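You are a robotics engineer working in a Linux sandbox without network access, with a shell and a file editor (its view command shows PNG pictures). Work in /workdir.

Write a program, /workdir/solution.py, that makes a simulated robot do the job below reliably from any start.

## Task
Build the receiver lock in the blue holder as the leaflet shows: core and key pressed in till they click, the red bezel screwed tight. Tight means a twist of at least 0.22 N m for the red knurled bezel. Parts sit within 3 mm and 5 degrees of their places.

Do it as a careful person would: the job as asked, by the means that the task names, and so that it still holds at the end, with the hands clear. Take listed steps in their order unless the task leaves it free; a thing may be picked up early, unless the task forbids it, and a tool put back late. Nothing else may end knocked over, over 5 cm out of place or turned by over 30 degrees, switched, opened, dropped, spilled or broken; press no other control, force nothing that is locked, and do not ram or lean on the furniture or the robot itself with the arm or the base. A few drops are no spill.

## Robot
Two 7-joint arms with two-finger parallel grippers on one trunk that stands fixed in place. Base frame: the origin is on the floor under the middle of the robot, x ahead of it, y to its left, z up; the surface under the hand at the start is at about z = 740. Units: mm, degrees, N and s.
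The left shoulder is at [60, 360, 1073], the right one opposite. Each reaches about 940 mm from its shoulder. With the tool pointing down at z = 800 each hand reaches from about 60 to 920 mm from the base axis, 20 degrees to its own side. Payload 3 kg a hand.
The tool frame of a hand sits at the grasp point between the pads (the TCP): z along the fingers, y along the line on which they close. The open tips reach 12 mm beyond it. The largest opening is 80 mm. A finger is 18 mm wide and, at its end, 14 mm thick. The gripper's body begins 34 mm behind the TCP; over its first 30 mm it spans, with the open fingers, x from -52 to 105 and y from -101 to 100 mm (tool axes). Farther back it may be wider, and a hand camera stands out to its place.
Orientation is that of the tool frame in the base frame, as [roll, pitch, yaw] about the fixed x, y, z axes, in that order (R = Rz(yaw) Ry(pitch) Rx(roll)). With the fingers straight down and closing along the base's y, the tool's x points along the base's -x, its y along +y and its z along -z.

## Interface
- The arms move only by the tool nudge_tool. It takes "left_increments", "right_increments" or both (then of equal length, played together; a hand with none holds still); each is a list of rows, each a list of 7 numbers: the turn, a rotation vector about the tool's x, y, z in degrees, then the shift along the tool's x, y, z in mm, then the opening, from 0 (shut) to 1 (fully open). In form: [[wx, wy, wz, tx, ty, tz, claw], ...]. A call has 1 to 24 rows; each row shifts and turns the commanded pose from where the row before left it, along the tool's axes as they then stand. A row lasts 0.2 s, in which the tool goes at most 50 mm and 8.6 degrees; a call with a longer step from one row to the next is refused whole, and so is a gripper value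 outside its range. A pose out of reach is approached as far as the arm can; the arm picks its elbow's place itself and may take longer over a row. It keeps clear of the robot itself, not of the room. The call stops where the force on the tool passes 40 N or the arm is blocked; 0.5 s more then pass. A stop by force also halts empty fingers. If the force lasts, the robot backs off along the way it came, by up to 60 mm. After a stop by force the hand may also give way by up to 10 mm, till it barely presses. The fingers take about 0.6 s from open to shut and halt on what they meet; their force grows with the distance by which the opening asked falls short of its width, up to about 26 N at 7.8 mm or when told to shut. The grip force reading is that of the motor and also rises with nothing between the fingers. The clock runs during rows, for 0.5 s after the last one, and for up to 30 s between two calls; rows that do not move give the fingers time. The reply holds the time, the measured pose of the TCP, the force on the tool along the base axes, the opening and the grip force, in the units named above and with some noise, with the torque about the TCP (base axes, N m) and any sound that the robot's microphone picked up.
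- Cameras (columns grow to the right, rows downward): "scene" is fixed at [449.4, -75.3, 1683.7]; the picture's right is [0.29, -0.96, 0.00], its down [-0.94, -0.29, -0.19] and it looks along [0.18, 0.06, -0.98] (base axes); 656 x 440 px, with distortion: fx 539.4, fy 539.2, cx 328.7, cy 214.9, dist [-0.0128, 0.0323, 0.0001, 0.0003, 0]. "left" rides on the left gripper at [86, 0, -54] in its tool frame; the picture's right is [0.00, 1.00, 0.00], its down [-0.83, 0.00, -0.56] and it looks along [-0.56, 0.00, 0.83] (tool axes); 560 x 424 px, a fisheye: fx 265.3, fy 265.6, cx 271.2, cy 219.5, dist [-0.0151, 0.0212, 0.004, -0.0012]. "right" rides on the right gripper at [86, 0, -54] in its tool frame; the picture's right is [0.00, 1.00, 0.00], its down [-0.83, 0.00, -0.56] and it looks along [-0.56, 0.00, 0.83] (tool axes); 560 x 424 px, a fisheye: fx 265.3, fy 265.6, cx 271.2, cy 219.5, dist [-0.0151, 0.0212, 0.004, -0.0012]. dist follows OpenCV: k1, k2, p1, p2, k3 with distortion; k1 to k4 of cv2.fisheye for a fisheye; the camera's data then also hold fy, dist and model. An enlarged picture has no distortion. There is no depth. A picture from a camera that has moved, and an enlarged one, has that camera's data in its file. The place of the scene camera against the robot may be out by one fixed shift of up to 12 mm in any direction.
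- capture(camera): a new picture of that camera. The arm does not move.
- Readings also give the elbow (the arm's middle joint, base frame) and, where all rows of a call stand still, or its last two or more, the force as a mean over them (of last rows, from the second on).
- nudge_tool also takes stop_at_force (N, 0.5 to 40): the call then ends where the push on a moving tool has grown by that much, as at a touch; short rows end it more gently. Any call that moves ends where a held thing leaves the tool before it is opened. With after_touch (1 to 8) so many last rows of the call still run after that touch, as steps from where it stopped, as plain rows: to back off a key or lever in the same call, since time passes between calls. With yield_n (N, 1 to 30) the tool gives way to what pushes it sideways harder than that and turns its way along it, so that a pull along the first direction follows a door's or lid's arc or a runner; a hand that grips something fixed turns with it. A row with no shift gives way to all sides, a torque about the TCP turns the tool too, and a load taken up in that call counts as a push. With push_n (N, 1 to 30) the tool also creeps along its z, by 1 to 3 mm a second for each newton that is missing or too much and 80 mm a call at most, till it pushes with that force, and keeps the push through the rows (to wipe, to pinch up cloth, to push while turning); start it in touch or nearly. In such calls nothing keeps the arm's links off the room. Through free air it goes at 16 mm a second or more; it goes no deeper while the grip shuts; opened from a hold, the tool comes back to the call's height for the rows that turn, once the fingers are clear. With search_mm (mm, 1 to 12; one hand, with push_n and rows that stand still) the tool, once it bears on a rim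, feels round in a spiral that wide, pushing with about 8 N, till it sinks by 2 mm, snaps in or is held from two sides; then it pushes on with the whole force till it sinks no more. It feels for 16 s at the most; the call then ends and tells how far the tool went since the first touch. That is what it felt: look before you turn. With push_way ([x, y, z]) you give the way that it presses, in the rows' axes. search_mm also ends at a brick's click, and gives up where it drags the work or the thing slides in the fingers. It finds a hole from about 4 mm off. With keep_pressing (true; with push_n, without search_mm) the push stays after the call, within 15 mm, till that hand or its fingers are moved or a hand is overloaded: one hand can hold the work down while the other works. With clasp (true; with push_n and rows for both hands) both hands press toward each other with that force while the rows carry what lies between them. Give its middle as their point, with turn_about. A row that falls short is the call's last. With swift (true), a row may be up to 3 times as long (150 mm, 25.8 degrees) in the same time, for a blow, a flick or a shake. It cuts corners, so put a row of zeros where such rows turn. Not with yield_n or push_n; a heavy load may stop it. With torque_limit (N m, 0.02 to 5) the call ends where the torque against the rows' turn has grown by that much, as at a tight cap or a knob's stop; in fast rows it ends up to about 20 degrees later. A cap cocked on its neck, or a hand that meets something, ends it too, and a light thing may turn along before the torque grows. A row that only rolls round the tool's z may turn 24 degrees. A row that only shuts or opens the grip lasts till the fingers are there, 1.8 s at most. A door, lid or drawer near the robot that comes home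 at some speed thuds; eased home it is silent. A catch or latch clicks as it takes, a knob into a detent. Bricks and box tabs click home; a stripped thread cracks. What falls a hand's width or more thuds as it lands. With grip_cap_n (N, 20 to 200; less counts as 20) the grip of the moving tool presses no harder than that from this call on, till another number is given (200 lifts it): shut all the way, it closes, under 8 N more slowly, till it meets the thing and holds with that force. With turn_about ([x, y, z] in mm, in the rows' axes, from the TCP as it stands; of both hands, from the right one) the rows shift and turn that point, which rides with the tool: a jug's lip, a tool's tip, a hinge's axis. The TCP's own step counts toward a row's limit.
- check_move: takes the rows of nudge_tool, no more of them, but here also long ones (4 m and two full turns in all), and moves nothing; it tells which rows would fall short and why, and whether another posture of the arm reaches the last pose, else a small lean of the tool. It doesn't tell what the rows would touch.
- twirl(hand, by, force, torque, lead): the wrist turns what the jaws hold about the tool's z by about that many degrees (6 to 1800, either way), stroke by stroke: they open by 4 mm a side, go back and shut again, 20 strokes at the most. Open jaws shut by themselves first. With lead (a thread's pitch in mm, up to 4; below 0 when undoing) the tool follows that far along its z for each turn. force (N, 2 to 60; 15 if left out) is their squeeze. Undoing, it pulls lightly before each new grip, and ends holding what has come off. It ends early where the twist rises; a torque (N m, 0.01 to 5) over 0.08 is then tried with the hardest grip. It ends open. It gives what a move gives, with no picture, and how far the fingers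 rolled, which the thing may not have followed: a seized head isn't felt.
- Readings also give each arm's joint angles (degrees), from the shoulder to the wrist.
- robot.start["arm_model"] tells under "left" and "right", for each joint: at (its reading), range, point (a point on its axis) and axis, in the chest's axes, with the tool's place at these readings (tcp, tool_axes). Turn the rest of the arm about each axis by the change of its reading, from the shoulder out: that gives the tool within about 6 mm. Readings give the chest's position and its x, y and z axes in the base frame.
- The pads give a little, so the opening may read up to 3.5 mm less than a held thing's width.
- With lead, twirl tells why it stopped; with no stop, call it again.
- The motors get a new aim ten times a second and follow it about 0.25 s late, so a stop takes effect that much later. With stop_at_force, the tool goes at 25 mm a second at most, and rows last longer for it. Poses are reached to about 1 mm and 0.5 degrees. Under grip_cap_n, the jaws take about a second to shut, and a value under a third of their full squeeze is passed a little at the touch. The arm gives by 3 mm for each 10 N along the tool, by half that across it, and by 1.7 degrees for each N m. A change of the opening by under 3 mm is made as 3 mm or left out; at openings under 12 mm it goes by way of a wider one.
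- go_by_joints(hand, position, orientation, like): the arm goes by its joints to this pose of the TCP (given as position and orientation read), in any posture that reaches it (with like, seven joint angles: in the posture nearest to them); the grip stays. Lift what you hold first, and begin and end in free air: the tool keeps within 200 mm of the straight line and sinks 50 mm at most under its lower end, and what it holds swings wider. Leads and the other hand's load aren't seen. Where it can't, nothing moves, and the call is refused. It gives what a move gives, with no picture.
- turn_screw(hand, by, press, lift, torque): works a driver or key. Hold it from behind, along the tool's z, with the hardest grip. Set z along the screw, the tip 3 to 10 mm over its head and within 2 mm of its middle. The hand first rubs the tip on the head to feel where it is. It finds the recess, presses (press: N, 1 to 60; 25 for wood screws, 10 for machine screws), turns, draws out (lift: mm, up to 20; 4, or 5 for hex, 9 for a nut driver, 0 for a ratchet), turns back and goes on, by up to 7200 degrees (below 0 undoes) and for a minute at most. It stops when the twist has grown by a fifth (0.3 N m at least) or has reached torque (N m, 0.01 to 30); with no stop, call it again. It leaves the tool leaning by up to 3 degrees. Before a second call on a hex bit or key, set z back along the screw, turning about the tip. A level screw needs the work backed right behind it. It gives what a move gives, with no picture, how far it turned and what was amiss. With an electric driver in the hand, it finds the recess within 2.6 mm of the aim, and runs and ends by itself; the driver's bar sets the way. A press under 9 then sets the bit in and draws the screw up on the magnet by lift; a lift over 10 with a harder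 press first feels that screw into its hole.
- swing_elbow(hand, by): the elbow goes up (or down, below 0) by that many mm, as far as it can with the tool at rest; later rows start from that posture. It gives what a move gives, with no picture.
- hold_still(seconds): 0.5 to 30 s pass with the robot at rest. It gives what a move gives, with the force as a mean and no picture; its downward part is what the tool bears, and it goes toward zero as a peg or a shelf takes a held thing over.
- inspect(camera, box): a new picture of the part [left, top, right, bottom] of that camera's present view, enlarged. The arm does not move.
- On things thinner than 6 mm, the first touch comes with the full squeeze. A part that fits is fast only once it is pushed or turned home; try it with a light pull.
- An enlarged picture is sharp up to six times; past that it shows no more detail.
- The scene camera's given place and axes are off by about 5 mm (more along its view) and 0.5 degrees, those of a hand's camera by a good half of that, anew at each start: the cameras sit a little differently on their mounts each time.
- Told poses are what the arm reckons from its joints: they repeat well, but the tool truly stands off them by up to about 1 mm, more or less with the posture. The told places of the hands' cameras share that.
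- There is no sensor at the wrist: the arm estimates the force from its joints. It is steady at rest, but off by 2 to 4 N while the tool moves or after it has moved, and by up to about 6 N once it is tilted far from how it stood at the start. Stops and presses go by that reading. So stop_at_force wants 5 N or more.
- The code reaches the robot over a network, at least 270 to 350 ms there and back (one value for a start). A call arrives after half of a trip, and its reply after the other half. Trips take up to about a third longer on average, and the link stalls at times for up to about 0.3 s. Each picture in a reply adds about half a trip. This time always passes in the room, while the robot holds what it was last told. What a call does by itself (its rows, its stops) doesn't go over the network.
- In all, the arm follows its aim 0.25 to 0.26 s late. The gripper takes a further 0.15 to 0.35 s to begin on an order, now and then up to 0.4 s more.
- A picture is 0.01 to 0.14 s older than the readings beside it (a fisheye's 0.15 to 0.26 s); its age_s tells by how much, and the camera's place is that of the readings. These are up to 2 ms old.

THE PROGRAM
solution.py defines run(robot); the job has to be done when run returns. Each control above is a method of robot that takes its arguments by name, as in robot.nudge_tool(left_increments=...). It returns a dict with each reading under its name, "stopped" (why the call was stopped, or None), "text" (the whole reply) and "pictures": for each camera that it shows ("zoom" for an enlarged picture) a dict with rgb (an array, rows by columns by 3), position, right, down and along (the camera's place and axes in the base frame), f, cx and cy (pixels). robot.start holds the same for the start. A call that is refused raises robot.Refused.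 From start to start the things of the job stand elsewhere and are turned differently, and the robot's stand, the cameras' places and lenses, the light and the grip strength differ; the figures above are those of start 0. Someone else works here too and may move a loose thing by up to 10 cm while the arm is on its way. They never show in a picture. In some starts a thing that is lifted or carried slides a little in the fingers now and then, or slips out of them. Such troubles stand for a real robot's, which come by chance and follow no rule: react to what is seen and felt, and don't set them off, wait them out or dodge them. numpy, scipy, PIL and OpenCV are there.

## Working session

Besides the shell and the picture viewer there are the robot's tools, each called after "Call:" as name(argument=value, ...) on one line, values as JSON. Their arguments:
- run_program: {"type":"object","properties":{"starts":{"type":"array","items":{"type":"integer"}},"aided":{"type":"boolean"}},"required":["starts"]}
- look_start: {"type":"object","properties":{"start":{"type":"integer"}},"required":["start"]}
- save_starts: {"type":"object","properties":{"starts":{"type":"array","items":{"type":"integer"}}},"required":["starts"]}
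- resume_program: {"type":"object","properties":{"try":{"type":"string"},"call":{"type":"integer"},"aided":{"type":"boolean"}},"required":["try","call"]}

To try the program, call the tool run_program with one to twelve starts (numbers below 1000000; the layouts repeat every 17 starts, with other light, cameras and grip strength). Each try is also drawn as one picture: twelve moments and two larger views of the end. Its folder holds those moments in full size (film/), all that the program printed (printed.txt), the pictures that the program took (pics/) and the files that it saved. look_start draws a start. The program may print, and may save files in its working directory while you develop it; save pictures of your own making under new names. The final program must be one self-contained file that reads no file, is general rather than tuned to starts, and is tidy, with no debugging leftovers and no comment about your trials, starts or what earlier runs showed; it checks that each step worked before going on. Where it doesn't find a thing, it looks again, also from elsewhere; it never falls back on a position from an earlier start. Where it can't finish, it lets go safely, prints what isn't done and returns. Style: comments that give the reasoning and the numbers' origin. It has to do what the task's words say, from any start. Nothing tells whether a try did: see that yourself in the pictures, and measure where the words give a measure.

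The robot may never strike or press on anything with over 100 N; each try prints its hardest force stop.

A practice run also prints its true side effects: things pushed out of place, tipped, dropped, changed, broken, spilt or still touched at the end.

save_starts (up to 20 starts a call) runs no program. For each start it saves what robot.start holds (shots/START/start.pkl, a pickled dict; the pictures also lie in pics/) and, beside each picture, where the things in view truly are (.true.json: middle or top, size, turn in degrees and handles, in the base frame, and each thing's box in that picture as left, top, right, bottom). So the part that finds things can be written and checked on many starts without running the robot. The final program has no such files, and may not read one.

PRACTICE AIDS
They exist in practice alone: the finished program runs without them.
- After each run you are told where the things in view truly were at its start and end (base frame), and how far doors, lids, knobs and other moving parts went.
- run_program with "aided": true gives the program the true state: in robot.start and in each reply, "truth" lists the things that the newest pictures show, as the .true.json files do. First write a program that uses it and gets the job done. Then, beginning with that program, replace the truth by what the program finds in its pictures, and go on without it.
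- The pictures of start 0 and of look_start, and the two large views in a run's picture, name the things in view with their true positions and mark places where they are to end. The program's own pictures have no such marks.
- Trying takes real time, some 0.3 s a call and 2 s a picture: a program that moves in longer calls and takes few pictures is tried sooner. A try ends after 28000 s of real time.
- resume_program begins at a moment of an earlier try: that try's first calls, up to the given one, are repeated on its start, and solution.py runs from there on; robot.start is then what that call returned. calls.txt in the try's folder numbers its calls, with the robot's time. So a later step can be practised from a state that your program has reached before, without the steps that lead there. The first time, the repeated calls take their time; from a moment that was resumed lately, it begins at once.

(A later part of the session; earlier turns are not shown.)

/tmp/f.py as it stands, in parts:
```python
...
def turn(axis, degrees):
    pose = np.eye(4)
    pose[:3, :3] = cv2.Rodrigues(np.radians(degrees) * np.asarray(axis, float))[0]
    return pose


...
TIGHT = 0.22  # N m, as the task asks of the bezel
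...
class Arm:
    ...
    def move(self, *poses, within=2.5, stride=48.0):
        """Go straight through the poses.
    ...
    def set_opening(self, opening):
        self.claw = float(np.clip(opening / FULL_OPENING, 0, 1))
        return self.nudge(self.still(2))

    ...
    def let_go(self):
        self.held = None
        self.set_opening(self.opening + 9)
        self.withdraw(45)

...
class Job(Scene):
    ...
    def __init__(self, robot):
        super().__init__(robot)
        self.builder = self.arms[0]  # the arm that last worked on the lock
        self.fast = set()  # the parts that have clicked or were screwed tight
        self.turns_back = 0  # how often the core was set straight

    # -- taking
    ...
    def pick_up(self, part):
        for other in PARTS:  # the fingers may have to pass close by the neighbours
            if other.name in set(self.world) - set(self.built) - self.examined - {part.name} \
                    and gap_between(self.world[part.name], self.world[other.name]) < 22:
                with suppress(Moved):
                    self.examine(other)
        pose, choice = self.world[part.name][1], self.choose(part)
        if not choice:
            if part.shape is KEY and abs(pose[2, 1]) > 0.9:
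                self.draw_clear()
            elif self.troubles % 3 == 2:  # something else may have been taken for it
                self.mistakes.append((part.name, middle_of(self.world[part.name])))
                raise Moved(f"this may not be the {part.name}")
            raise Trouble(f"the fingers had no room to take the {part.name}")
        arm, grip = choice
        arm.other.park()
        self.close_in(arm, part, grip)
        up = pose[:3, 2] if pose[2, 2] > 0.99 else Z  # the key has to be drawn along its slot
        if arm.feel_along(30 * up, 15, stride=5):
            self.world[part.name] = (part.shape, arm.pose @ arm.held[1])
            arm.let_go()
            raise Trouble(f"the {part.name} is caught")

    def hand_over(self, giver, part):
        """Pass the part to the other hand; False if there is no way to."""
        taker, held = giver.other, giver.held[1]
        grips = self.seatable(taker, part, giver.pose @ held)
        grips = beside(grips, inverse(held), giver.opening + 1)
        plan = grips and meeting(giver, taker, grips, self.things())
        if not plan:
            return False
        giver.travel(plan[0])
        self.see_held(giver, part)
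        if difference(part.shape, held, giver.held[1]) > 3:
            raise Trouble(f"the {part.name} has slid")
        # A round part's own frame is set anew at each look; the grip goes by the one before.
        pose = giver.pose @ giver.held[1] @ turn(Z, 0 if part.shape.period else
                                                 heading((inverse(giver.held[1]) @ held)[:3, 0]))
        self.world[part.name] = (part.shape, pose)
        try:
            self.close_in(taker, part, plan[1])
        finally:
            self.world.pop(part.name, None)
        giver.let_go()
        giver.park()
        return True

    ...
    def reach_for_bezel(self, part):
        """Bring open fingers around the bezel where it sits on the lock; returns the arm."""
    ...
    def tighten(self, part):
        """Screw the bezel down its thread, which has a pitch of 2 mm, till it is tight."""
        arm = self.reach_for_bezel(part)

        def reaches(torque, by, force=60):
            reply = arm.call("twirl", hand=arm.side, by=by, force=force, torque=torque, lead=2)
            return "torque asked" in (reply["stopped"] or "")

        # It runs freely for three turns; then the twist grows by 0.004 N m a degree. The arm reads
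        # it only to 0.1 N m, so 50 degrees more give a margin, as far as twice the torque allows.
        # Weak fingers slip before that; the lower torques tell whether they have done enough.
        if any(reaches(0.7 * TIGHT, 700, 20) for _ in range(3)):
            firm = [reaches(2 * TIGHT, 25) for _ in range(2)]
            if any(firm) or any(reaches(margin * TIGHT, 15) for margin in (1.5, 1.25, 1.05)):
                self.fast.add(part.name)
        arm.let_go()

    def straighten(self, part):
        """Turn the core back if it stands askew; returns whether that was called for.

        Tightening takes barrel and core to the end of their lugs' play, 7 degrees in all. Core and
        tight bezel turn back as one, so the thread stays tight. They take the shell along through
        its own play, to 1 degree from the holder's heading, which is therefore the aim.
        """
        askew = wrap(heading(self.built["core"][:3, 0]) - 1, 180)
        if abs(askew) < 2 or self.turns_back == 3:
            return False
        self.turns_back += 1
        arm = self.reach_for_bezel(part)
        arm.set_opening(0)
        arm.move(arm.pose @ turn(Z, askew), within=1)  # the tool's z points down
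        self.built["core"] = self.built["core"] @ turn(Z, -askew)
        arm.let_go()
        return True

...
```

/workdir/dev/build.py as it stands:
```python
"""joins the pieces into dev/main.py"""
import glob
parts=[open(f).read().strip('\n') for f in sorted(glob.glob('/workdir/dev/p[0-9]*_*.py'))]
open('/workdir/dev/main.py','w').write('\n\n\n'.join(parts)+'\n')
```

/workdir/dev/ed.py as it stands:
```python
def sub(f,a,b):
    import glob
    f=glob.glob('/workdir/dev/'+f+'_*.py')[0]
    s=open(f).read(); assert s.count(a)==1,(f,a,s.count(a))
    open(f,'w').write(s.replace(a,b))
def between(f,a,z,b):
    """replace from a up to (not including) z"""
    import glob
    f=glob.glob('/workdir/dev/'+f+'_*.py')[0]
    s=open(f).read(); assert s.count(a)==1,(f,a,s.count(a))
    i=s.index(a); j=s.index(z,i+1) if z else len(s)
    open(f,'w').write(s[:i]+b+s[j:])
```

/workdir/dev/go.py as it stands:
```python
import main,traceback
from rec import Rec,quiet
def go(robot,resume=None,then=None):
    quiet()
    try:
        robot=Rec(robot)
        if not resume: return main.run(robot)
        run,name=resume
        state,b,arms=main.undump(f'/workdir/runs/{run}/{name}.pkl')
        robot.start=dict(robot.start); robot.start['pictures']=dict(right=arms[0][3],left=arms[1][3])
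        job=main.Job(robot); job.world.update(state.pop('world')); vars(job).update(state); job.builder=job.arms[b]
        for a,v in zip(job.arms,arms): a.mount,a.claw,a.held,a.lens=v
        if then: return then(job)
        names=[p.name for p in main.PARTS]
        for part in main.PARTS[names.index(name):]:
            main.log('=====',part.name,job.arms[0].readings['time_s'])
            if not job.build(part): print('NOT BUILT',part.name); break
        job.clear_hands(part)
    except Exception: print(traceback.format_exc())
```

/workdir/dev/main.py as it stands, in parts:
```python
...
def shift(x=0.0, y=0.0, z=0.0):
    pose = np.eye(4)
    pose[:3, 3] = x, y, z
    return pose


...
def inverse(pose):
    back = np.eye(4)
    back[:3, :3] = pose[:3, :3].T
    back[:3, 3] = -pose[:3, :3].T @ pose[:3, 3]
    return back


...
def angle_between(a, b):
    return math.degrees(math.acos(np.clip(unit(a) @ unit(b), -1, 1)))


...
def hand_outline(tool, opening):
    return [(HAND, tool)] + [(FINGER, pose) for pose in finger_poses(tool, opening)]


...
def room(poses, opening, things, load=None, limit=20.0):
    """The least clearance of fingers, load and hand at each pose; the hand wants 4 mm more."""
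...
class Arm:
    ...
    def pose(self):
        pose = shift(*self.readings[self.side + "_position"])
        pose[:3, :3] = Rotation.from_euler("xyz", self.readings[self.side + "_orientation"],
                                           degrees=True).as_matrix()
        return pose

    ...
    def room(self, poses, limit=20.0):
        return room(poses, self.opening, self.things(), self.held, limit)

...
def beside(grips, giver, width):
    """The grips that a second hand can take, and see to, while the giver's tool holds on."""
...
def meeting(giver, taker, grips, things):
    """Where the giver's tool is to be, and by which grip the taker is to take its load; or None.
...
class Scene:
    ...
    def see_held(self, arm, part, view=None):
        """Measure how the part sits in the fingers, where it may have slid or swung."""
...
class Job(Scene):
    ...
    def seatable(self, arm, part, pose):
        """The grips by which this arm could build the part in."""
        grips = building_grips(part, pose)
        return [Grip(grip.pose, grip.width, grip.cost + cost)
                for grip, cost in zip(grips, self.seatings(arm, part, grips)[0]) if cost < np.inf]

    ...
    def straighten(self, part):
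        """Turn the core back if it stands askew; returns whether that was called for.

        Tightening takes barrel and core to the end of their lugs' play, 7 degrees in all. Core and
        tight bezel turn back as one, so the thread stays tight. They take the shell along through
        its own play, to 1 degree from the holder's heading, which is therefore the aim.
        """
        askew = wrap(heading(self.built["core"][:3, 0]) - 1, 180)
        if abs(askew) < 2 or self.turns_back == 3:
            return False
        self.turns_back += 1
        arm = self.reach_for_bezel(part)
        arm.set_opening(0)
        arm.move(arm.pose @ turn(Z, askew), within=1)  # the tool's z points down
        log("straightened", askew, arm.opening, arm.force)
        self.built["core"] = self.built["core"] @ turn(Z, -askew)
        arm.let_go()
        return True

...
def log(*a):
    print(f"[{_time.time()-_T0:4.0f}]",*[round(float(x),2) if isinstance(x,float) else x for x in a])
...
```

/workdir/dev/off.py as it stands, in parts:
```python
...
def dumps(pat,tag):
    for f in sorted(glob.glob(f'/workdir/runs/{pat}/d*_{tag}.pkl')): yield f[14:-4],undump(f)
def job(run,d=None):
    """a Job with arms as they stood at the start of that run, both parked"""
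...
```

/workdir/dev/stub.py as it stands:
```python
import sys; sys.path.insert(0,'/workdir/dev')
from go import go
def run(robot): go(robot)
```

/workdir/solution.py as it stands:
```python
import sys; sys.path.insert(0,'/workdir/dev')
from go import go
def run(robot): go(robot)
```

```bash
cd /workdir/dev; python3 - <<'E'
from ed import *
between('p8','        # It runs freely for three turns;','        arm.let_go()\n\n    def straighten','''        # It runs freely for three turns; then the twist grows by 0.004 N m a degree. From rest, the
        # arm may read it 0.2 N m too high, so the margin is made by angle: 55 degrees more bring
        # about 0.35 N m. Fingers that are weaker than 33 N slip on the way and get more of it.
        # The lower torques then confirm that the bezel holds against what the task asks.
        if any(reaches(0.7 * TIGHT, 700, 20) for _ in range(3)):
            arm.set_opening(0)
            if reaches(TIGHT + 0.4, round(55 + 10 * max(0, 33 - arm.squeeze))) \\
                    or any(reaches(margin * TIGHT, 15) for margin in (1.5, 1.25, 1.05)):
                self.fast.add(part.name)
''')
between('p8','        if abs(askew) < 2 or self.turns_back == 3:','        log("straightened"','''        if abs(askew) < 2 or len(self.askews) == 6:
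            return False
        # Where the pads slipped before, go up to 5 degrees farther, which is still within the play.
        extra = min(2.5 * sum(abs(askew - earlier) < 1.5 for earlier in self.askews), 5)
        self.askews.append(askew)
        arm = self.reach_for_bezel(part)
        arm.set_opening(0)
        arm.move(arm.pose @ turn(Z, askew + math.copysign(extra, askew)), within=1)  # z points down
''')
sub('p8','        self.turns_back = 0  # how often the core was set straight\n','        self.askews = []  # how far the core was turned before each try to set it straight\n')
E
python3 build.py; python3 strip.py /tmp/f.py; grep -E "=====|pick |set down|meet |seating|advance" ../runs/038_start90/out.txt | cut -c1-150
```

```text
2382 lines; long: []
[   0] ===== shell 0.0
[ 274] advance [ 79.98 443.39  -3.57] 89.99
[ 303] pick shell left 0.52 46 [ 0.  3. 19.] [-0. -1.  0.]
[ 335] seating inf 90.09
[ 337] meet [540.   0. 850.] [ 0.3  -0.17 -0.94] 0.39 [-0.53  0.83 -0.19]
[ 395] seating 0.32 9.64
[ 438] advance [0.01 0.34 1.33] 0.09
[ 438] ===== pin 201.6
[ 453] advance [374.15  -4.08 139.6 ] 79.25
[ 467] pick pin left 1.37 26 [ 0.01  2.9  65.22] [-0.   -0.97  0.26]
[ 492] seating 1.07 104.72
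[ 544] advance [ 0.18 -0.88 32.74] 1.02
[ 574] advance [ 0.3  -1.06 -0.17] 0.54
[ 574] ===== plunger 329.2
[ 587] advance [143.39 164.04 -24.85] 90.07
[ 631] pick plunger right 3.04 24.7 [0.72 2.84 7.87] [-0.24 -0.95  0.21]
[ 668] seating inf 102.07
[ 669] set down plunger [528.3    0.61 753.23] [ 0.2  -0.07 -0.98] -12.07
[ 703] advance [-106.72  151.22  -26.15] 89.65
[ 734] pick plunger left 2.59 29.7 [1.22 2.67 7.88] [-0.41 -0.89  0.21]
[ 770] seating inf 101.88
[ 770] set down plunger [528.24   0.54 753.26] [ 0.19 -0.07 -0.98] -11.88
[ 792] advance [-106.59  151.47  -25.97] 89.55
[ 798] pick plunger left 0.79 29.7 [-5.86 -0.33  7.27] [0.98 0.06 0.2 ]
[ 821] seating inf 101.8
[ 821] set down plunger [527.97   0.62 756.11] [ 0.19 -0.07 -0.98] -11.8
[ 842] advance [-107.06  151.7   -26.1 ] 89.39
[ 847] pick plunger left 0.83 29.7 [-5.82  0.8   7.29] [ 0.97 -0.13  0.2 ]
[ 871] seating inf 101.23
[ 871] set down plunger [527.34   0.84 755.72] [ 0.18 -0.07 -0.98] -11.23
[ 896] advance [-107.72  150.78  -26.57] 89.59
[ 924] pick plunger left 1.23 29.7 [-0.51  5.85  7.27] [ 0.08 -0.98  0.2 ]
[ 960] seating inf 101.86
[ 960] set down plunger [527.36   0.85 757.29] [ 0.19 -0.07 -0.98] -11.86
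[ 985] advance [-107.44  152.14  -26.15] 89.92
[ 990] pick plunger left 0.6 29.7 [-1.41  5.69  7.24] [ 0.23 -0.95  0.21]
[1015] seating inf 102.36
[1015] set down plunger [528.11   0.56 755.53] [ 0.2  -0.07 -0.98] -12.36
[1041] advance [-107.32  150.94  -26.14] 89.8
[1070] pick plunger left 2.49 29.7 [-0.24  2.92  7.87] [ 0.08 -0.97  0.21]
[1106] seating inf 101.88
[1106] set down plunger [528.3    0.51 753.62] [ 0.19 -0.07 -0.98] -11.88
[1131] advance [-106.47  150.73  -26.16] 89.7
[1148] pick plunger left 2.35 29.7 [1.53 2.51 7.88] [-0.51 -0.84  0.21]
[1177] seating inf 101.75
[1177] set down plunger [528.39   0.49 753.41] [ 0.19 -0.07 -0.98] -11.75
[1198] advance [-106.68  152.95  -25.95] 89.47
[1204] pick plunger left 0.68 29.7 [-1.13  5.77  7.28] [ 0.19 -0.96  0.2 ]
[1225] seating inf 101.64
[1226] set down plunger [527.63   0.76 756.02] [ 0.19 -0.07 -0.98] -11.64
[1249] advance [-108.    150.92  -26.42] 89.77
[1278] pick plunger left 1.28 29.7 [-2.2   5.44  7.25] [ 0.37 -0.91  0.21]
[1314] seating inf 102.16
[1315] set down plunger [528.19   0.52 754.96] [ 0.2  -0.07 -0.98] -12.16
[1338] advance [-107.74  151.47  -26.13] 89.92
[1342] pick plunger left 0.7 29.7 [3.09 4.99 7.24] [-0.51 -0.83  0.21]
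[1365] seating inf 102.16
[1365] set down plunger [527.77   0.69 755.96] [ 0.2  -0.07 -0.98] -12.16
[1389] advance [-108.04  151.1   -26.15] 89.97
[1401] pick plunger left 0.95 29.7 [-5.75 -1.15  7.23] [0.96 0.19 0.21]
[1430] seating inf 102.22
[1430] meet [540.   0. 850.] [ 0.   -0.94 -0.34] 1.48 [-0.84  0.37 -0.39]
[1479] seating 0.12 0.13
[1516] advance [-0.31  0.17  0.88] 0.13
[1516] ===== barrel 1166.2
[1529] advance [193.35 171.03 -53.5 ] 0.43
[1531] pick barrel right 0.91 24.8 [ 0.17  0.6  24.94] [-0.06 -0.2  -0.98]
[1555] seating inf 11.74
[1555] set down barrel [529.27   0.03 765.1 ] [ 0.2  -0.01 -0.98] -11.74
[1592] advance [-96.91 151.27 -54.54] 0.38
[1592] pick barrel left 0.31 29.8 [ 0.   0.  31.2] [ 0.  0. -1.]
[1614] seating 0.26 0.2
[1654] advance [ 0.44 -0.36 -0.57] 0.36
[1654] ===== core 1301.7
[1654] advance [107.04 354.87 -42.4 ] 79.67
[1657] pick core left 0.98 17.4 [ 5.9   0.01 10.73] [-0.98 -0.   -0.18]
[1681] seating inf 80.19
[1681] meet [540.   0. 850.] [ 0.17 -0.3  -0.94] 0.15 [-0.69  0.54 -0.48]
[1728] seating 0.04 0.32
[1803] advance [ 0.34  0.08 -0.31] 0.12
[1803] ===== boot 1415.4
[1817] advance [-11.44 344.81 -34.78] 0.33
[1818] pick boot left 0.01 45.8 [ 0.  0. 24.] [ 0.  0. -1.]
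[1843] seating 0.0 0.36
[1902] advance [ 0.64  0.35 -0.42] 0.26
[1902] ===== bezel 1489.4
[1912] advance [ 39.04 258.43 -60.38] 0.16
[1913] pick bezel right 0.0 46 [ 0.   0.  15.5] [ 0.  0. -1.]
[1937] seating 0.01 0.21
[1996] advance [0.07 0.26 3.73] 0.68
[2224] advance [-0.44 -0.14  0.78] 0.44
[2250] advance [-0.25 -0.11  0.57] 0.72
[2250] ===== key 1730.0
[2264] advance [ 22.2  200.75 -59.98] 3.42
[2265] pick key left 0.08 15.8 [ 0.  0. 47.] [ 0.  0. -1.]
[2284] seating 0.22 2.17
[2403] advance [ 0.33 -0.4  -1.21] 0.36
```

```bash
cd /workdir/dev; cat p6*_*.py; sed -n '/===== plunger/,/===== barrel/p' ../runs/038_start90/out.txt | grep -vE "swung|^    s[0-9]" | sed -n '1,60p' | cut -c1-170; ls ../runs/038_start90 | grep held | head -30 | tr '\n' ' '
```

```text
# ----------------------------------------------------------------------------
# Choosing grips
# ----------------------------------------------------------------------------


class Grip:
    """The tool's pose in a part's frame, the width between the pads, and what speaks against it."""

    def __init__(self, pose, width, cost=0.0, opening=None):
        self.pose, self.width, self.cost, self.opening = pose, width, cost, opening


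def grip_pose(height, depth, roll, lean):
    """The point at that height on the part's axis lies at that z of the tool."""
    return shift(z=height) @ turn(Z, roll) @ turn(Y, lean) @ DOWN @ shift(z=-depth)


def rolls_of(zone, pose):
    """The ways the pads may close on a zone; on a round one, the first of them is level."""
    if zone[3] is None:
        return heading(pose[2, :3]) + np.arange(0, 360, 15)
    return zone[3], zone[3] + 180


def contact(zone, tool):
    """The length of the zone that lies between the pads."""
    axis = np.outer(np.arange(zone[0], zone[1], 0.5), Z)
    return 0.5 * (FINGER.solids[0].distance(apply(inverse(tool), axis) + 5 * Y) < -0.4).sum()


def fitting(part, grips, slack=0.0):
    """The grips in which only the pads' faces meet the part, even if they are off by the slack."""
    kept = []
    for width in {grip.width for grip in grips}:
        alike = [grip for grip in grips if grip.width == width]
        poses = np.array([inverse(grip.pose) for grip in alike])
        slips = np.zeros(poses.shape)
        slips[:, ::2, 3] = slack * poses[:, ::2, 2]  # along the part's axis and the pads' faces
        gaps = np.min([clearance(poses + side * slips, part.shape.skin[::2],
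                                 hand_outline(np.eye(4), width + 0.8), limit=1.0)
                       for side in (-1, 1)], axis=0)
        kept += [grip for grip, gap in zip(alike, gaps) if gap > 0.1]
    return kept


def building_grips(part, pose):
    """The grips with which a part can be built in."""
    zone, (height, depth, leans) = part.zones[0], part.hold
    return fitting(part, [
        Grip(grip_pose(height, depth, roll, lean), zone[2], ((abs(lean) - leans[0]) / 20) ** 2)
        for roll in rolls_of(zone, pose) for lean in leans])


def lifting_grips(part, pose):
    """The grips from above with which a part can be lifted as it lies."""
    up, grips = pose[2, :3], []
    depths = (3, 6, 9, 10, 11) if part.shape is KEY else (3, 6, 9)  # flat, it is only 6 mm high
    for zone in part.zones:
        heights = np.arange(zone[0] - 4, zone[1] + 5, max(1.25, (zone[1] - zone[0]) / 8))
        for roll in rolls_of(zone, pose):
            steepest = math.degrees(math.atan2(up @ turn(Z, roll)[:3, 0], up[2]))
            for lean in steepest + np.array([0, -12, 12, -24, 24, -36, 36]):
                attitude = grip_pose(0, 0, roll, lean)
                slant = angle_between(-attitude[:3, 2], up)
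                if slant > 40:
                    continue
                for height, depth in product(heights, depths):
                    tool = shift(z=height) @ attitude @ shift(z=-depth)
                    length = contact(zone, tool)
                    # A long line of contact near the part's middle keeps it from swinging.
                    cost = (max(0, 12 - length) / 5) ** 2 + (slant / 30) ** 2 \
                        + abs(height - part.shape.middle[2]) / 30 + 2 * abs(up @ tool[:3, 1]) \
                        + max(depth / 20, depth - 9)
                    if length >= 4:
                        grips.append(Grip(tool, zone[2], cost))
    return grips + last_grips(part, pose)


def last_grips(part, pose):
    """Grips that will do to get a small part out of a tight place."""
    if part.shape not in (PLUNGER, BARREL, CORE):
        return []
    up, length, width = pose[2, :3], part.shape.high[2], part.zones[0][2]
    if up[2] > 0.9:  # by its top 2.8 mm: a barrel that sits on its lugs stands out by only 4
        return [Grip(grip_pose(length + 0.4, 9, roll, 0), width, 5) for roll in range(0, 360, 15)]
    # By its two ends, if its sides are hemmed in.
    return [Grip(grip_pose(length / 2, depth, heading(up) + lean, 90) @ turn(Z, roll), length,
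                 4 + (lean / 30) ** 2 + depth / 20)
            for depth in (6, 9, 11) for lean in range(-30, 31, 10) for roll in (-90, 90)
            if abs(up[2]) < 0.5]


def reachable(arm, pose, grips):
    """The grips that this arm can take and lift from, with its strain added to their cost."""
    if not grips:
        return []
    # Grips of one attitude lie within a few cm of each other, so one of them stands for all.
    kinds = [grip.pose[:3, :3].round(3).tobytes() for grip in grips]
    tools = dict(zip(kinds, (pose @ grip.pose for grip in grips)))
    poses = np.array(list(tools.values()))
    strain = arm.strain(np.vstack([poses, poses @ shift(z=-60)]))[1].reshape(2, -1).max(axis=0)
    strain = dict(zip(tools, strain))
    return [Grip(grip.pose, grip.width, grip.cost + strain[kind])
            for grip, kind in zip(grips, kinds) if strain[kind] < np.inf]


def with_room(part, pose, grips, things, slack, least=0.7):
    """Yields the grips that the open fingers can get to, about best first, with their opening."""
    grips = sorted(grips, key=lambda grip: grip.cost)
    for first in range(0, len(grips), 50):
        found = []
        for grip in fitting(part, grips[first:first + 50], slack):
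            tool = pose @ grip.pose
            if room(tool, grip.width, things, limit=3)[0] < least:
                continue
            way = [tool @ shift(z=-back) for back in (0, 12, 30)]
            gap, margin = max((min(room(way, grip.width + 2 * margin, things, limit=3).min(),
                                   room(way, grip.width + 2 * margin, [(part.shape, pose)],
                                        limit=3).min() + 0.5), margin) for margin in (2.5, 5))
            if gap >= least:
                found.append(Grip(grip.pose, grip.width, grip.cost + 0.3 * (3 - gap) ** 2,
                                  grip.width + 2 * margin))
        yield from sorted(found, key=lambda grip: grip.cost)


def beside(grips, giver, width):
    """The grips that a second hand can take, and see to, while the giver's tool holds on."""
    if not grips:
        return []
    things = hand_outline(giver, width) + hand_outline(giver, width + 8)[1:]
    way = np.array([[grip.pose @ shift(z=-back) for back in (0, 15, 30, 70)] for grip in grips])
    gaps = np.minimum(*(room(way, grips[0].width + more, things, limit=5) for more in (0, 8)))
    cameras = (way[:, 2:] @ MOUNT)[..., :3, 3].reshape(-1, 1, 3)
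    fractions = np.linspace(0, 0.8, 12)[:, None]
    targets = np.repeat(way[:, 0, 2, 3], 2)[:, None, None] * Z
    sights = apply(inverse(giver), cameras + fractions * (targets - cameras)).reshape(-1, 3)
    shown = HAND.distance(sights).reshape(len(grips), -1).min(axis=1) > 6
    return [Grip(grip.pose, grip.width, grip.cost + 0.15 * (5 - gap) ** 2, grip.width + 8)
            for grip, gap in zip(grips, gaps.reshape(-1, 4).min(axis=1) * shown) if gap > 1.8]


def meeting(giver, taker, grips, things):
    """Where the giver's tool is to be, and by which grip the taker is to take its load; or None.

    Each hand comes from its own side. Low places are preferred: from there a part falls less.
    """
    side = 1 if giver.side == "left" else -1
    attitudes = np.array([turn(Z, side * bearing) @ turn(Y, -slant) @ turn(Z, roll) @ DOWN
                          for bearing in (-30, -60, -90) for slant in (20, 45, 70, 85)
                          for roll in range(0, 360, 20)])
    grips = sorted(grips, key=lambda grip: grip.cost)[:12]
    steps = np.array([giver.held[1] @ grip.pose for grip in grips])
    for height in (110, 150, 200):
        gives = shift(540, 0, TABLE_Z + height) @ attitudes
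        give_joints, give_strain = giver.strain(gives)
        give_strain[room(gives, giver.opening, things, giver.held) < 15] = np.inf
        takes = gives[:, None] @ steps
        from_own_side = (side * takes[..., 1, 2] > 0.2) & (takes[..., 2, 2] < 0.1)
        give, grip = np.nonzero((give_strain < 1)[:, None] & from_own_side)
        if not len(give):
            continue
        takes = takes[give, grip]
        take_joints, take_strain = taker.strain(takes)
        apart = np.linalg.norm(giver.kinematics.balls(give_joints[give])[:, :, None]
                               - taker.kinematics.balls(take_joints)[:, None], axis=3)
        costs = give_strain[give] + take_strain + [grips[k].cost for k in grip] \
            + np.abs(give_joints[give] - giver.joints).max(axis=1) / 150 \
            + takes[:, 2, 2] ** 2 / 4 + np.where(apart.min(axis=(1, 2)) > 200, 0, np.inf)
        for k in np.argsort(costs)[:30]:
            way = [takes[k], takes[k] @ shift(z=-70)]
            if costs[k] < np.inf and room(way, 50, things).min() > 15 \
                    and taker.strain(way)[1].max() < 1.5:
                return gives[give[k]], grips[grip[k]]
    return None
[ 574] ===== plunger 329.2
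[ 574] SAVED plunger calls 133
[ 581] truly [([770.0, -42.0, 750.0], 90, 3.0)]
[ 582] near board 0.65 268.38 [ 0.46  2.05 -0.25]
[ 587] examined plunger 0.69 [769.66 -41.52 750.75] [ 0.04 -1.   -0.  ]
[ 587] advance [143.39 164.04 -24.85] 90.07
[ 631] pick plunger right 3.04 24.7 [0.72 2.84 7.87] [-0.24 -0.95  0.21]
[ 652] aim 0.79 0.79 179.41 [-0.19 -0.48 -0.74] [0.   0.02 0.12]
[ 656] aim 0.79 0.79 191.35 [-0.14 -0.14 -0.25] [ 0.01  0.   -0.01]
[ 662] at grip [-0.04 -0.03 -1.34] [0.7 3.7 1.3]
[ 663] closed 0 18.4 42.6 [-0.4  2.2  2.6]
[ 668] held 0.78 0.78 [ 0.03  0.01 -0.86] [ 0.   -0.05  0.05] 18.4 41.6
[ 668] seating inf 102.07
[ 669] set down plunger [528.3    0.61 753.23] [ 0.2  -0.07 -0.98] -12.07
[ 700] truly [([530.0, 0.0, 750.0], 90, 70.0)]
[ 703] examined plunger 0.66 [530.3   -0.38 750.57] [ 0.94 -0.34  0.  ]
[ 703] advance [-106.72  151.22  -26.15] 89.65
[ 734] pick plunger left 2.59 29.7 [1.22 2.67 7.88] [-0.41 -0.89  0.21]
[ 754] aim 0.75 0.75 176.68 [0.34 0.29 0.25] [0.01 0.1  0.06]
[ 757] aim 0.72 0.7 192.66 [-0.18  0.18 -0.12] [ 0.02  0.05 -0.02]
[ 763] at grip [-0.22 -0.75 -0.6 ] [-1.1 -0.6  1.1]
[ 765] closed 0 18.4 42.2 [-0.9 -1.1  0. ]
[ 770] held 0.76 0.76 [-0.2   0.09 -0.09] [ 0.   -0.16  0.09] 18.4 42.0
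[ 770] seating inf 101.88
[ 770] set down plunger [528.24   0.54 753.26] [ 0.19 -0.07 -0.98] -11.88
[ 789] truly [([530.0, 0.0, 750.0], 90, 70.0)]
[ 792] examined plunger 0.68 [530.48  -0.17 750.76] [ 0.94 -0.34  0.  ]
[ 792] advance [-106.59  151.47  -25.97] 89.55
[ 798] pick plunger left 0.79 29.7 [-5.86 -0.33  7.27] [0.98 0.06 0.2 ]
[ 806] aim 0.75 0.75 175.95 [-0.19  0.42  0.26] [ 0.06  0.17 -0.12]
[ 810] aim 0.74 0.73 190.8 [-0.04 -0.01 -0.02] [0.   0.05 0.02]
[ 815] at grip [-0.35 -0.27 -0.08] [0.1 0.  0.8]
[ 817] closed 0 18.4 41.8 [0.2 0.  0.8]
[ 821] held 0.73 0.73 [-0.02  0.12  0.27] [-0.   -0.02  0.  ] 18.4 42.3
[ 821] seating inf 101.8
[ 821] set down plunger [527.97   0.62 756.11] [ 0.19 -0.07 -0.98] -11.8
[ 839] truly [([530.0, 0.0, 750.0], 90, 70.0)]
[ 842] examined plunger 0.72 [530.08   0.21 750.66] [ 0.94 -0.34  0.01]
[ 842] advance [-107.06  151.7   -26.1 ] 89.39
[ 847] pick plunger left 0.83 29.7 [-5.82  0.8   7.29] [ 0.97 -0.13  0.2 ]
[ 856] aim 0.74 0.74 176.83 [0.13 0.06 0.02] [0.11 0.34 0.08]
[ 860] aim 0.73 0.73 191.56 [-0.03  0.06 -0.02] [ 0.02  0.06 -0.01]
[ 865] at grip [ 0.04  0.66 -0.12] [-0.2 -0.2 -0.3]
[ 867] closed 0 18.4 41.7 [-0.4 -0.7  0.1]
[ 871] held 0.74 0.74 [-0.45  0.13 -0.03] [-0.   -0.61 -0.1 ] 18.4 42.3
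[ 871] seating inf 101.23
[ 871] set down plunger [527.34   0.84 755.72] [ 0.18 -0.07 -0.98] -11.23
[ 893] truly [([530.0, 0.0, 750.0], 90, 70.0)]
[ 896] examined plunger 0.73 [529.23  -0.64 750.16] [ 0.94 -0.35  0.  ]
[ 896] advance [-107.72  150.78  -26.57] 89.59
[ 924] pick plunger left 1.23 29.7 [-0.51  5.85  7.27] [ 0.08 -0.98  0.2 ]
[ 945] aim 0.75 0.75 177.42 [ 0.68 -0.12  0.44] [-0.03  0.16 -0.02]
[ 948] aim 0.73 0.72 190.89 [-0.09  0.22  0.74] [-0.1   0.08  0.01]
[ 954] at grip [ 0.41 -0.14 -0.58] [-0.7 -0.8  0. ]
[ 955] closed 0 18.4 42.2 [-0.7 -0.7  0.2]
[ 960] held 0.7 0.7 [0.36 0.11 1.06] [0.   0.06 0.06] 18.4 42.7
[ 960] seating inf 101.86
[ 960] set down plunger [527.36   0.85 757.29] [ 0.19 -0.07 -0.98] -11.86
[ 981] truly [([530.0, 0.0, 750.0], 90, 70.0)]
[ 985] examined plunger 0.71 [529.79   0.71 750.52] [ 0.94 -0.34 -0.  ]
d006_held.pkl d007_held.pkl d010_held.pkl d011_held.pkl d013_held.pkl d021_held.pkl d022_held.pkl d024_held.pkl d033_held.pkl d037_held.pkl d041_held.pkl d045_held.pkl d049_held.pkl d053_held.pkl d057_held.pkl d061_held.pkl d065_held.pkl d069_held.pkl d073_held.pkl d077_held.pkl d078_held.pkl d081_held.pkl d082_held.pkl d084_held.pkl d091_held.pkl d095_held.pkl d096_held.pkl d098_held.pkl d104_held.pkl d105_held.pkl 
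```

```bash
cd /workdir/dev; cat > t56.py <<'E'
from off import *
import time
run='038_start90'
for n,d in dumps(run,'held'):
    if d['part'].name!='plunger': continue
    j=job(run,d); part=d['part']; v=d['views'][0]
    side=0 if '033' in n else 1
    giver=j.arms[side]; taker=giver.other
    giver.held=(part.shape,d['old']); giver.readings[giver.side+'_opening']=d['opening']
    giver.readings[giver.side+'_position']=v.tool[:3,3].tolist(); giver.readings[giver.side+'_orientation']=Rotation.from_matrix(v.tool[:3,:3]).as_euler('xyz',degrees=True).tolist()
    j.see_held(giver,part,v); held=giver.held[1]
    grips=j.seatable(taker,part,giver.pose@held)
    g=inverse(held); width=d['opening']+1
    things = hand_outline(g, width) + hand_outline(g, width + 8)[1:]
    way = np.array([[grip.pose @ shift(z=-back) for back in (0, 15, 30, 70)] for grip in grips])
    gaps = np.minimum(*(room(way, grips[0].width + more, things, limit=5) for more in (0, 8))).reshape(-1,4).min(axis=1)
    b=beside(grips,g,width)
    plan=b and meeting(giver,taker,b,j.things())
    print(n[-9:],'tcp',g[:3,3],'axis z',(g@shift(z=7.3))[2,3].round(2),'lean',round(angle_between(-g[:3,2],Z)),'seatable',len(grips),'gaps',np.sort(gaps)[::-1][:6],'beside',len(b),'plan',bool(plan),flush=True)
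E
python3 t56.py
```

```text
Traceback (most recent call last):
  File "/workdir/dev/t56.py", line 11, in <module>
    j.see_held(giver,part,v); held=giver.held[1]
    ~~~~~~~~~~^^^^^^^^^^^^^^
  File "/workdir/dev/main.py", line 1950, in see_held
    raise Trouble(f"the {part.name} doesn't show in the fingers")
main.Trouble: the plunger doesn't show in the fingers
```

```bash
cd /workdir/dev; sed -i "s/giver.readings\[giver.side+'_opening'\]=d\['opening'\]/giver.readings[giver.side+'_opening']=d['opening']; giver.readings[giver.side+'_grip_force']=30/" t56.py; python3 t56.py
```

```text
d033_held tcp [-3.41 -0.01  7.86] axis z 9.38 lean 102 seatable 24 gaps [ 1.79  1.79 -0.52 -0.52 -0.57 -0.57] beside 0 plan False
d037_held tcp [-3.44 -0.1   7.81] axis z 9.32 lean 102 seatable 24 gaps [ 1.75  1.75 -0.49 -0.49 -0.6  -0.6 ] beside 0 plan False
d041_held tcp [-6.29 -0.12  7.53] axis z 9.03 lean 102 seatable 24 gaps [ 1.72  1.72 -0.85 -0.85 -0.92 -0.92] beside 0 plan False
d045_held tcp [-5.9  -0.13  6.86] axis z 8.28 lean 101 seatable 24 gaps [ 1.8   1.8  -0.76 -0.76 -0.76 -0.76] beside 2 plan True
d049_held tcp [-7.47 -0.11  6.88] axis z 8.38 lean 102 seatable 24 gaps [ 1.78  1.78 -0.82 -0.82 -0.86 -0.86] beside 0 plan False
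d053_held tcp [-5.71 -0.12  7.69] axis z 9.25 lean 102 seatable 24 gaps [ 1.76  1.76 -0.81 -0.81 -0.87 -0.87] beside 0 plan False
d057_held tcp [-3.8  -0.1   7.88] axis z 9.38 lean 102 seatable 24 gaps [ 1.79  1.79 -0.53 -0.53 -0.56 -0.56] beside 0 plan False
d061_held tcp [-3.59 -0.1   7.96] axis z 9.45 lean 102 seatable 24 gaps [ 1.79  1.79 -0.54 -0.54 -0.55 -0.55] beside 0 plan False
d065_held tcp [-6.2  -0.09  7.16] axis z 8.64 lean 102 seatable 24 gaps [ 1.76  1.76 -0.76 -0.76 -0.91 -0.91] beside 0 plan False
d069_held tcp [-5.14 -0.13  7.78] axis z 9.31 lean 102 seatable 24 gaps [ 1.71  1.71 -0.75 -0.75 -0.93 -0.93] beside 0 plan False
d073_held tcp [-6.14 -0.12  7.32] axis z 8.85 lean 102 seatable 24 gaps [ 1.7   1.7  -0.77 -0.77 -0.95 -0.95] beside 0 plan False
d077_held tcp [-5.75 -0.1   6.75] axis z 8.3 lean 102 seatable 24 gaps [ 1.92  1.92 -0.56 -0.56 -0.64 -0.64] beside 2 plan True
d078_held tcp [-5.73 -0.12  6.88] axis z 8.44 lean 102 seatable 24 gaps [ 1.59  1.59 -0.5  -0.5  -0.84 -0.84] beside 0 plan False
d081_held tcp [ 0.09 -0.08 24.99] axis z 17.69 lean 0 seatable 24 gaps [-49.47 -49.47 -49.47 -49.47 -49.47 -49.47] beside 0 plan False
d082_held tcp [-0.26  0.01 25.33] axis z 18.03 lean 0 seatable 24 gaps [-49.43 -49.43 -49.43 -49.43 -49.43 -49.43] beside 0 plan False
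d084_held tcp [ 0.09 -0.05 25.01] axis z 17.71 lean 0 seatable 24 gaps [-49.74 -49.74 -49.74 -49.74 -49.74 -49.74] beside 0 plan False
```

```bash
cd /workdir/dev; python3 - <<'E'
from ed import *
sub('p6','def beside(grips, giver, width):','def beside(grips, giver, width, least=1.8):')
sub('p6','.min(axis=1) * shown) if gap > 1.8]','.min(axis=1) * shown) if gap > least]')
sub('p8','''        grips = self.seatable(taker, part, giver.pose @ held)
        grips = beside(grips, inverse(held), giver.opening + 1)
''','''        grips = self.seatable(taker, part, turn(X, 90) @ held)  # at rolls square to the giver's
        # Less room is asked for than when the grip was chosen, as a hard grip squeezes the pads.
        grips = beside(grips, inverse(held), giver.opening + 1, least=1.3)
''')
E
python3 build.py; python3 strip.py /tmp/f.py
sed -i 's/giver.pose@held)/turn(X,90)@held)/; s/b=beside(grips,g,width)/b=beside(grips,g,width,1.3)/' t56.py; python3 t56.py | cut -c1-150 | head -13
for f in ../runs/0{27,28,36,38}_start*/out.txt; do n=$(grep -oE "set down [a-z]+" $f | sort | uniq -c | awk '{printf "%s:%s ",$4,$1}'); echo "$(basename $(dirname $f)) $n"; done | awk 'NF>1'
```

```text
2383 lines; long: []
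d033_held tcp [-3.41 -0.01  7.86] axis z 9.38 lean 102 seatable 24 gaps [ 1.79  1.79 -0.54 -0.54 -0.55 -0.55] beside 2 plan True
d037_held tcp [-3.44 -0.1   7.81] axis z 9.32 lean 102 seatable 24 gaps [ 1.72  1.72 -0.46 -0.46 -0.63 -0.63] beside 2 plan True
d041_held tcp [-6.29 -0.12  7.53] axis z 9.03 lean 102 seatable 24 gaps [ 1.69  1.69 -0.82 -0.82 -0.95 -0.95] beside 2 plan True
d045_held tcp [-5.9  -0.13  6.86] axis z 8.28 lean 101 seatable 24 gaps [ 1.78  1.78 -0.73 -0.73 -0.76 -0.76] beside 2 plan True
d049_held tcp [-7.47 -0.11  6.88] axis z 8.38 lean 102 seatable 24 gaps [ 1.7   1.7  -0.75 -0.75 -0.95 -0.95] beside 2 plan True
d053_held tcp [-5.71 -0.12  7.69] axis z 9.25 lean 102 seatable 24 gaps [ 1.69  1.69 -0.72 -0.72 -0.95 -0.95] beside 2 plan True
d057_held tcp [-3.8  -0.1   7.88] axis z 9.38 lean 102 seatable 24 gaps [ 1.69  1.69 -0.44 -0.44 -0.65 -0.65] beside 2 plan True
d061_held tcp [-3.59 -0.1   7.96] axis z 9.45 lean 102 seatable 24 gaps [ 1.73  1.73 -0.47 -0.47 -0.62 -0.62] beside 2 plan True
d065_held tcp [-6.2  -0.09  7.16] axis z 8.64 lean 102 seatable 24 gaps [ 1.7   1.7  -0.76 -0.76 -0.94 -0.94] beside 2 plan True
d069_held tcp [-5.14 -0.13  7.78] axis z 9.31 lean 102 seatable 24 gaps [ 1.68  1.68 -0.72 -0.72 -0.96 -0.96] beside 2 plan True
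d073_held tcp [-6.14 -0.12  7.32] axis z 8.85 lean 102 seatable 24 gaps [ 1.69  1.69 -0.76 -0.76 -0.95 -0.95] beside 2 plan True
d077_held tcp [-5.75 -0.1   6.75] axis z 8.3 lean 102 seatable 24 gaps [ 1.86  1.86 -0.62 -0.62 -0.63 -0.63] beside 2 plan True
d078_held tcp [-5.73 -0.12  6.88] axis z 8.44 lean 102 seatable 24 gaps [ 1.81  1.81 -0.67 -0.67 -0.74 -0.74] beside 2 plan True
027_start47 boot:1 plunger:1 
027_start50 core:1 
027_start52 core:1 
027_start56 barrel:1 
028_start53 bezel:1 boot:1 plunger:1 
028_start61 bezel:1 core:1 
028_start63 core:1 plunger:4 
028_start64 boot:1 plunger:1 
036_start82 barrel:1 bezel:1 boot:2 core:1 plunger:1 
036_start83 core:1 
036_start84 core:1 
036_start86 core:1 
036_start87 bezel:1 boot:1 
038_start90 barrel:1 plunger:11 
038_start91 plunger:2 
038_start93 barrel:1 
```

```bash
cd /workdir/dev; cp stub.py ../solution.py
```

```text
(no output)
```

Call:
run_program(starts=[94,95,96,97,98,99], aided=true)

```text
start 94: the program ran to its end; ended at 1059 s after 440 calls; force stops 0; side effects: none; picture: runs/039_start94/film.png
truly, at the start (base frame, mm): blue lock holder middle [658.0, -65.0, 756.0], turned 16.0 degrees; chrome lock shell middle [665.0, 353.0, 779.0], turned 61.0 degrees; long steel pin middle [743.0, 262.0, 765.0], turned 1.0 degrees; dark plunger middle [773.0, 152.0, 759.0], turned 84.0 degrees; brass barrel middle [557.0, 209.0, 762.0], turned -88.0 degrees; rubber boot middle [713.0, 144.0, 762.0], turned 173.0 degrees; black faced core middle [636.0, 251.0, 758.0], turned 62.0 degrees; red knurled bezel middle [591.0, 124.0, 753.0], turned 162.0 degrees; orange key middle [601.0, 180.0, 775.0], turned -90.0 degrees; receiver parts board middle [665.0, 255.0, 752.0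], turned -90.0 degrees; receiver lock leaflet middle [906.0, 74.0, 873.0], turned -88.0 degrees
truly, at the end (base frame, mm): blue lock holder middle [658.0, -65.0, 756.0], turned 16.0 degrees; chrome lock shell middle [603.0, -80.0, 790.0], turned 16.0 degrees; long steel pin middle [654.0, -66.0, 771.0], turned -74.0 degrees; brass barrel middle [603.0, -80.0, 807.0], turned -165.0 degrees; rubber boot middle [603.0, -81.0, 797.0], turned 154.0 degrees; black faced core middle [603.0, -80.0, 814.0], turned -166.0 degrees; red knurled bezel middle [603.0, -80.0, 817.0], turned 128.0 degrees; orange key middle [603.0, -80.0, 832.0], turned -163.0 degrees; green t-shirt middle [613.0, -547.0, 781.0], its own corners (two of the hem, then the upper outer ends) [[744.0, -548.0, 743.0], [597.0, -571.0, 742.0], [709.0, -442.0, 741.0], [698.0, -614.0, 741.0]], the middle of its top edge [482.0, -521.0, 748.0], 13% lying open; receiver parts board middle [665.0, 255.0, 752.0], turned -90.0 degrees

start 95: the program ran to its end; ended at 1137 s after 490 calls; force stops 0; side effects: none; picture: runs/039_start95/film.png
truly, at the start (base frame, mm): blue lock holder middle [732.0, -123.0, 756.0], turned -50.0 degrees; chrome lock shell middle [851.0, 274.0, 779.0], turned -158.0 degrees; long steel pin middle [843.0, 162.0, 765.0], turned 1.0 degrees; dark plunger middle [733.0, 131.0, 759.0], turned 160.0 degrees; brass barrel middle [732.0, 66.0, 762.0], turned 85.0 degrees; rubber boot middle [709.0, 250.0, 762.0], turned 39.0 degrees; black faced core middle [662.0, 178.0, 758.0], turned 9.0 degrees; red knurled bezel middle [822.0, 42.0, 756.0], turned -171.0 degrees; orange key middle [701.0, 80.0, 775.0], turned -90.0 degrees; receiver parts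 board middle [765.0, 155.0, 752.0], turned -90.0 degrees; green t-shirt middle [713.0, -647.0, 781.0], its own corners (two of the hem, then the upper outer ends) [[844.0, -648.0, 743.0], [697.0, -671.0, 742.0], [810.0, -542.0, 741.0], [798.0, -713.0, 741.0]], the middle of its top edge [583.0, -621.0, 748.0], 13% lying open
truly, at the end (base frame, mm): blue lock holder middle [732.0, -123.0, 756.0], turned -50.0 degrees; chrome lock shell middle [695.0, -79.0, 790.0], turned 131.0 degrees; long steel pin middle [729.0, -120.0, 771.0], turned -142.0 degrees; dark plunger middle [695.0, -80.0, 784.0], turned 136.0 degrees; brass barrel middle [695.0, -79.0, 807.0], turned 129.0 degrees; rubber boot middle [694.0, -79.0, 797.0], turned 12.0 degrees; black faced core middle [695.0, -79.0, 814.0], turned 131.0 degrees; red knurled bezel middle [695.0, -79.0, 817.0], turned 137.0 degrees; orange key middle [694.0, -79.0, 833.0], turned 134.0 degrees; green t-shirt middle [713.0, -647.0, 781.0], its own corners (two of the hem, then the upper outer ends) [[844.0, -648.0, 743.0], [697.0, -671.0, 742.0], [810.0, -542.0, 741.0], [798.0, -713.0, 741.0]], the middle of its top edge [583.0, -621.0, 748.0], 13% lying open

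start 96: the program ran to its end; ended at 1274 s after 542 calls; force stops 0; side effects: none; picture: runs/039_start96/film.png
truly, at the start (base frame, mm): blue lock holder middle [711.0, -180.0, 756.0], turned 131.0 degrees; chrome lock shell middle [807.0, -33.0, 775.0], turned -65.0 degrees; long steel pin middle [793.0, 112.0, 765.0], turned 3.0 degrees; dark plunger middle [743.0, 162.0, 759.0], turned -153.0 degrees; brass barrel middle [703.0, 224.0, 762.0], turned -177.0 degrees; rubber boot middle [659.0, 217.0, 762.0], turned 82.0 degrees; black faced core middle [717.0, 44.0, 758.0], turned -25.0 degrees; red knurled bezel middle [668.0, 125.0, 756.0], turned 94.0 degrees; orange key middle [651.0, 30.0, 775.0], turned -90.0 degrees; receiver parts board middle [715.0, 105.0, 752.0], turned -90.0 degrees
truly, at the end (base frame, mm): blue lock holder middle [711.0, -180.0, 756.0], turned 131.0 degrees; chrome lock shell middle [748.0, -223.0, 790.0], turned -49.0 degrees; long steel pin middle [714.0, -183.0, 771.0], turned 41.0 degrees; dark plunger middle [748.0, -223.0, 784.0], turned 178.0 degrees; brass barrel middle [748.0, -223.0, 807.0], turned 129.0 degrees; rubber boot middle [748.0, -223.0, 797.0], turned 52.0 degrees; black faced core middle [748.0, -223.0, 814.0], turned 129.0 degrees; red knurled bezel middle [748.0, -223.0, 817.0], turned 4.0 degrees; orange key middle [748.0, -223.0, 833.0], turned -50.0 degrees; green t-shirt middle [663.0, -697.0, 781.0], its own corners (two of the hem, then the upper outer ends) [[794.0, -698.0, 743.0], [647.0, -721.0, 742.0], [759.0, -592.0, 741.0], [748.0, -764.0, 741.0]], the middle of its top edge [532.0, -671.0, 748.0], 13% lying open

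start 97: the program ran to its end; ended at 1037 s after 449 calls; force stops 0; side effects: none; picture: runs/039_start97/film.png
truly, at the start (base frame, mm): blue lock holder middle [625.0, -143.0, 756.0], turned -36.0 degrees; chrome lock shell middle [568.0, 257.0, 779.0], turned -138.0 degrees; long steel pin middle [743.0, 212.0, 765.0], turned 1.0 degrees; dark plunger middle [707.0, 211.0, 759.0], turned -104.0 degrees; brass barrel middle [694.0, 351.0, 750.0], turned 14.0 degrees; rubber boot middle [603.0, 335.0, 759.0], turned 116.0 degrees; black faced core middle [659.0, 185.0, 758.0], turned -74.0 degrees; red knurled bezel middle [600.0, 200.0, 756.0], turned -90.0 degrees; orange key middle [601.0, 130.0, 775.0], turned -90.0 degrees; receiver parts board middle [665.0, 205.0, 752.0], turned -90.0 degrees; receiver lock leaflet middle [909.0, 18.0, 873.0], turned -88.0 degrees
truly, at the end (base frame, mm): blue lock holder middle [625.0, -143.0, 756.0], turned -36.0 degrees; chrome lock shell middle [579.0, -109.0, 790.0], turned 144.0 degrees; long steel pin middle [621.0, -140.0, 771.0], turned 54.0 degrees; rubber boot middle [578.0, -109.0, 797.0], turned 19.0 degrees; black faced core middle [579.0, -109.0, 814.0], turned 141.0 degrees; red knurled bezel middle [579.0, -109.0, 817.0], turned -158.0 degrees; orange key middle [580.0, -109.0, 833.0], turned -36.0 degrees; green t-shirt middle [613.0, -597.0, 781.0], its own corners (two of the hem, then the upper outer ends) [[744.0, -598.0, 743.0], [597.0, -621.0, 742.0], [710.0, -492.0, 741.0], [698.0, -663.0, 741.0]], the middle of its top edge [483.0, -571.0, 748.0], 13% lying open

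start 98: the program ran to its end; ended at 1294 s after 555 calls; force stops 0; side effects: none; picture: runs/039_start98/film.png
truly, at the start (base frame, mm): blue lock holder middle [662.0, -140.0, 756.0], turned -179.0 degrees; chrome lock shell middle [683.0, 221.0, 779.0], turned 106.0 degrees; long steel pin middle [735.0, 165.0, 765.0], turned 7.0 degrees; dark plunger middle [733.0, 258.0, 759.0], turned 161.0 degrees; brass barrel middle [709.0, 42.0, 762.0], turned -35.0 degrees; rubber boot middle [603.0, 250.0, 762.0], turned 49.0 degrees; black faced core middle [645.0, 52.0, 758.0], turned -165.0 degrees; red knurled bezel middle [586.0, 125.0, 756.0], turned 12.0 degrees; orange key middle [602.0, 71.0, 775.0], turned -85.0 degrees; receiver parts board middle [658.0, 151.0, 752.0], turned -85.0 degrees
truly, at the end (base frame, mm): blue lock holder middle [662.0, -140.0, 756.0], turned -179.0 degrees; chrome lock shell middle [719.0, -139.0, 790.0], turned 2.0 degrees; long steel pin middle [666.0, -140.0, 771.0], turned -90.0 degrees; rubber boot middle [720.0, -139.0, 797.0], turned 36.0 degrees; black faced core middle [719.0, -139.0, 814.0], turned -179.0 degrees; red knurled bezel middle [719.0, -139.0, 817.0], turned -81.0 degrees; orange key middle [719.0, -139.0, 832.0], turned -176.0 degrees; green t-shirt middle [613.0, -647.0, 781.0], its own corners (two of the hem, then the upper outer ends) [[744.0, -648.0, 743.0], [597.0, -671.0, 742.0], [710.0, -542.0, 741.0], [698.0, -713.0, 741.0]], the middle of its top edge [483.0, -621.0, 748.0], 13% lying open

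start 99: the program ran to its end; ended at 1350 s after 585 calls; force stops 0; side effects: none; picture: runs/039_start99/film.png
truly, at the start (base frame, mm): blue lock holder middle [781.0, -32.0, 756.0], turned 96.0 degrees; chrome lock shell middle [782.0, 335.0, 779.0], turned -90.0 degrees; long steel pin middle [850.0, 262.0, 765.0], turned 1.0 degrees; dark plunger middle [865.0, 142.0, 759.0], turned 161.0 degrees; brass barrel middle [690.0, 137.0, 762.0], turned -140.0 degrees; rubber boot middle [730.0, 387.0, 758.0], turned 32.0 degrees; black faced core middle [744.0, 161.0, 758.0], turned -63.0 degrees; red knurled bezel middle [686.0, 278.0, 756.0], turned 50.0 degrees; orange key middle [708.0, 180.0, 775.0], turned -90.0 degrees; receiver parts board middle [772.0, 255.0, 752.0], turned -90.0 degrees
truly, at the end (base frame, mm): blue lock holder middle [781.0, -32.0, 756.0], turned 96.0 degrees; chrome lock shell middle [788.0, -89.0, 790.0], turned -83.0 degrees; long steel pin middle [781.0, -36.0, 771.0], turned 6.0 degrees; dark plunger middle [788.0, -90.0, 784.0], turned 115.0 degrees; brass barrel middle [788.0, -89.0, 807.0], turned -85.0 degrees; rubber boot middle [787.0, -89.0, 797.0], turned 142.0 degrees; black faced core middle [788.0, -89.0, 814.0], turned 93.0 degrees; red knurled bezel middle [788.0, -89.0, 817.0], turned -79.0 degrees; orange key middle [788.0, -90.0, 833.0], turned -85.0 degrees; green t-shirt middle [713.0, -547.0, 781.0], its own corners (two of the hem, then the upper outer ends) [[844.0, -548.0, 743.0], [697.0, -571.0, 742.0], [810.0, -442.0, 741.0], [798.0, -613.0, 741.0]], the middle of its top edge [583.0, -521.0, 748.0], 13% lying open
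```

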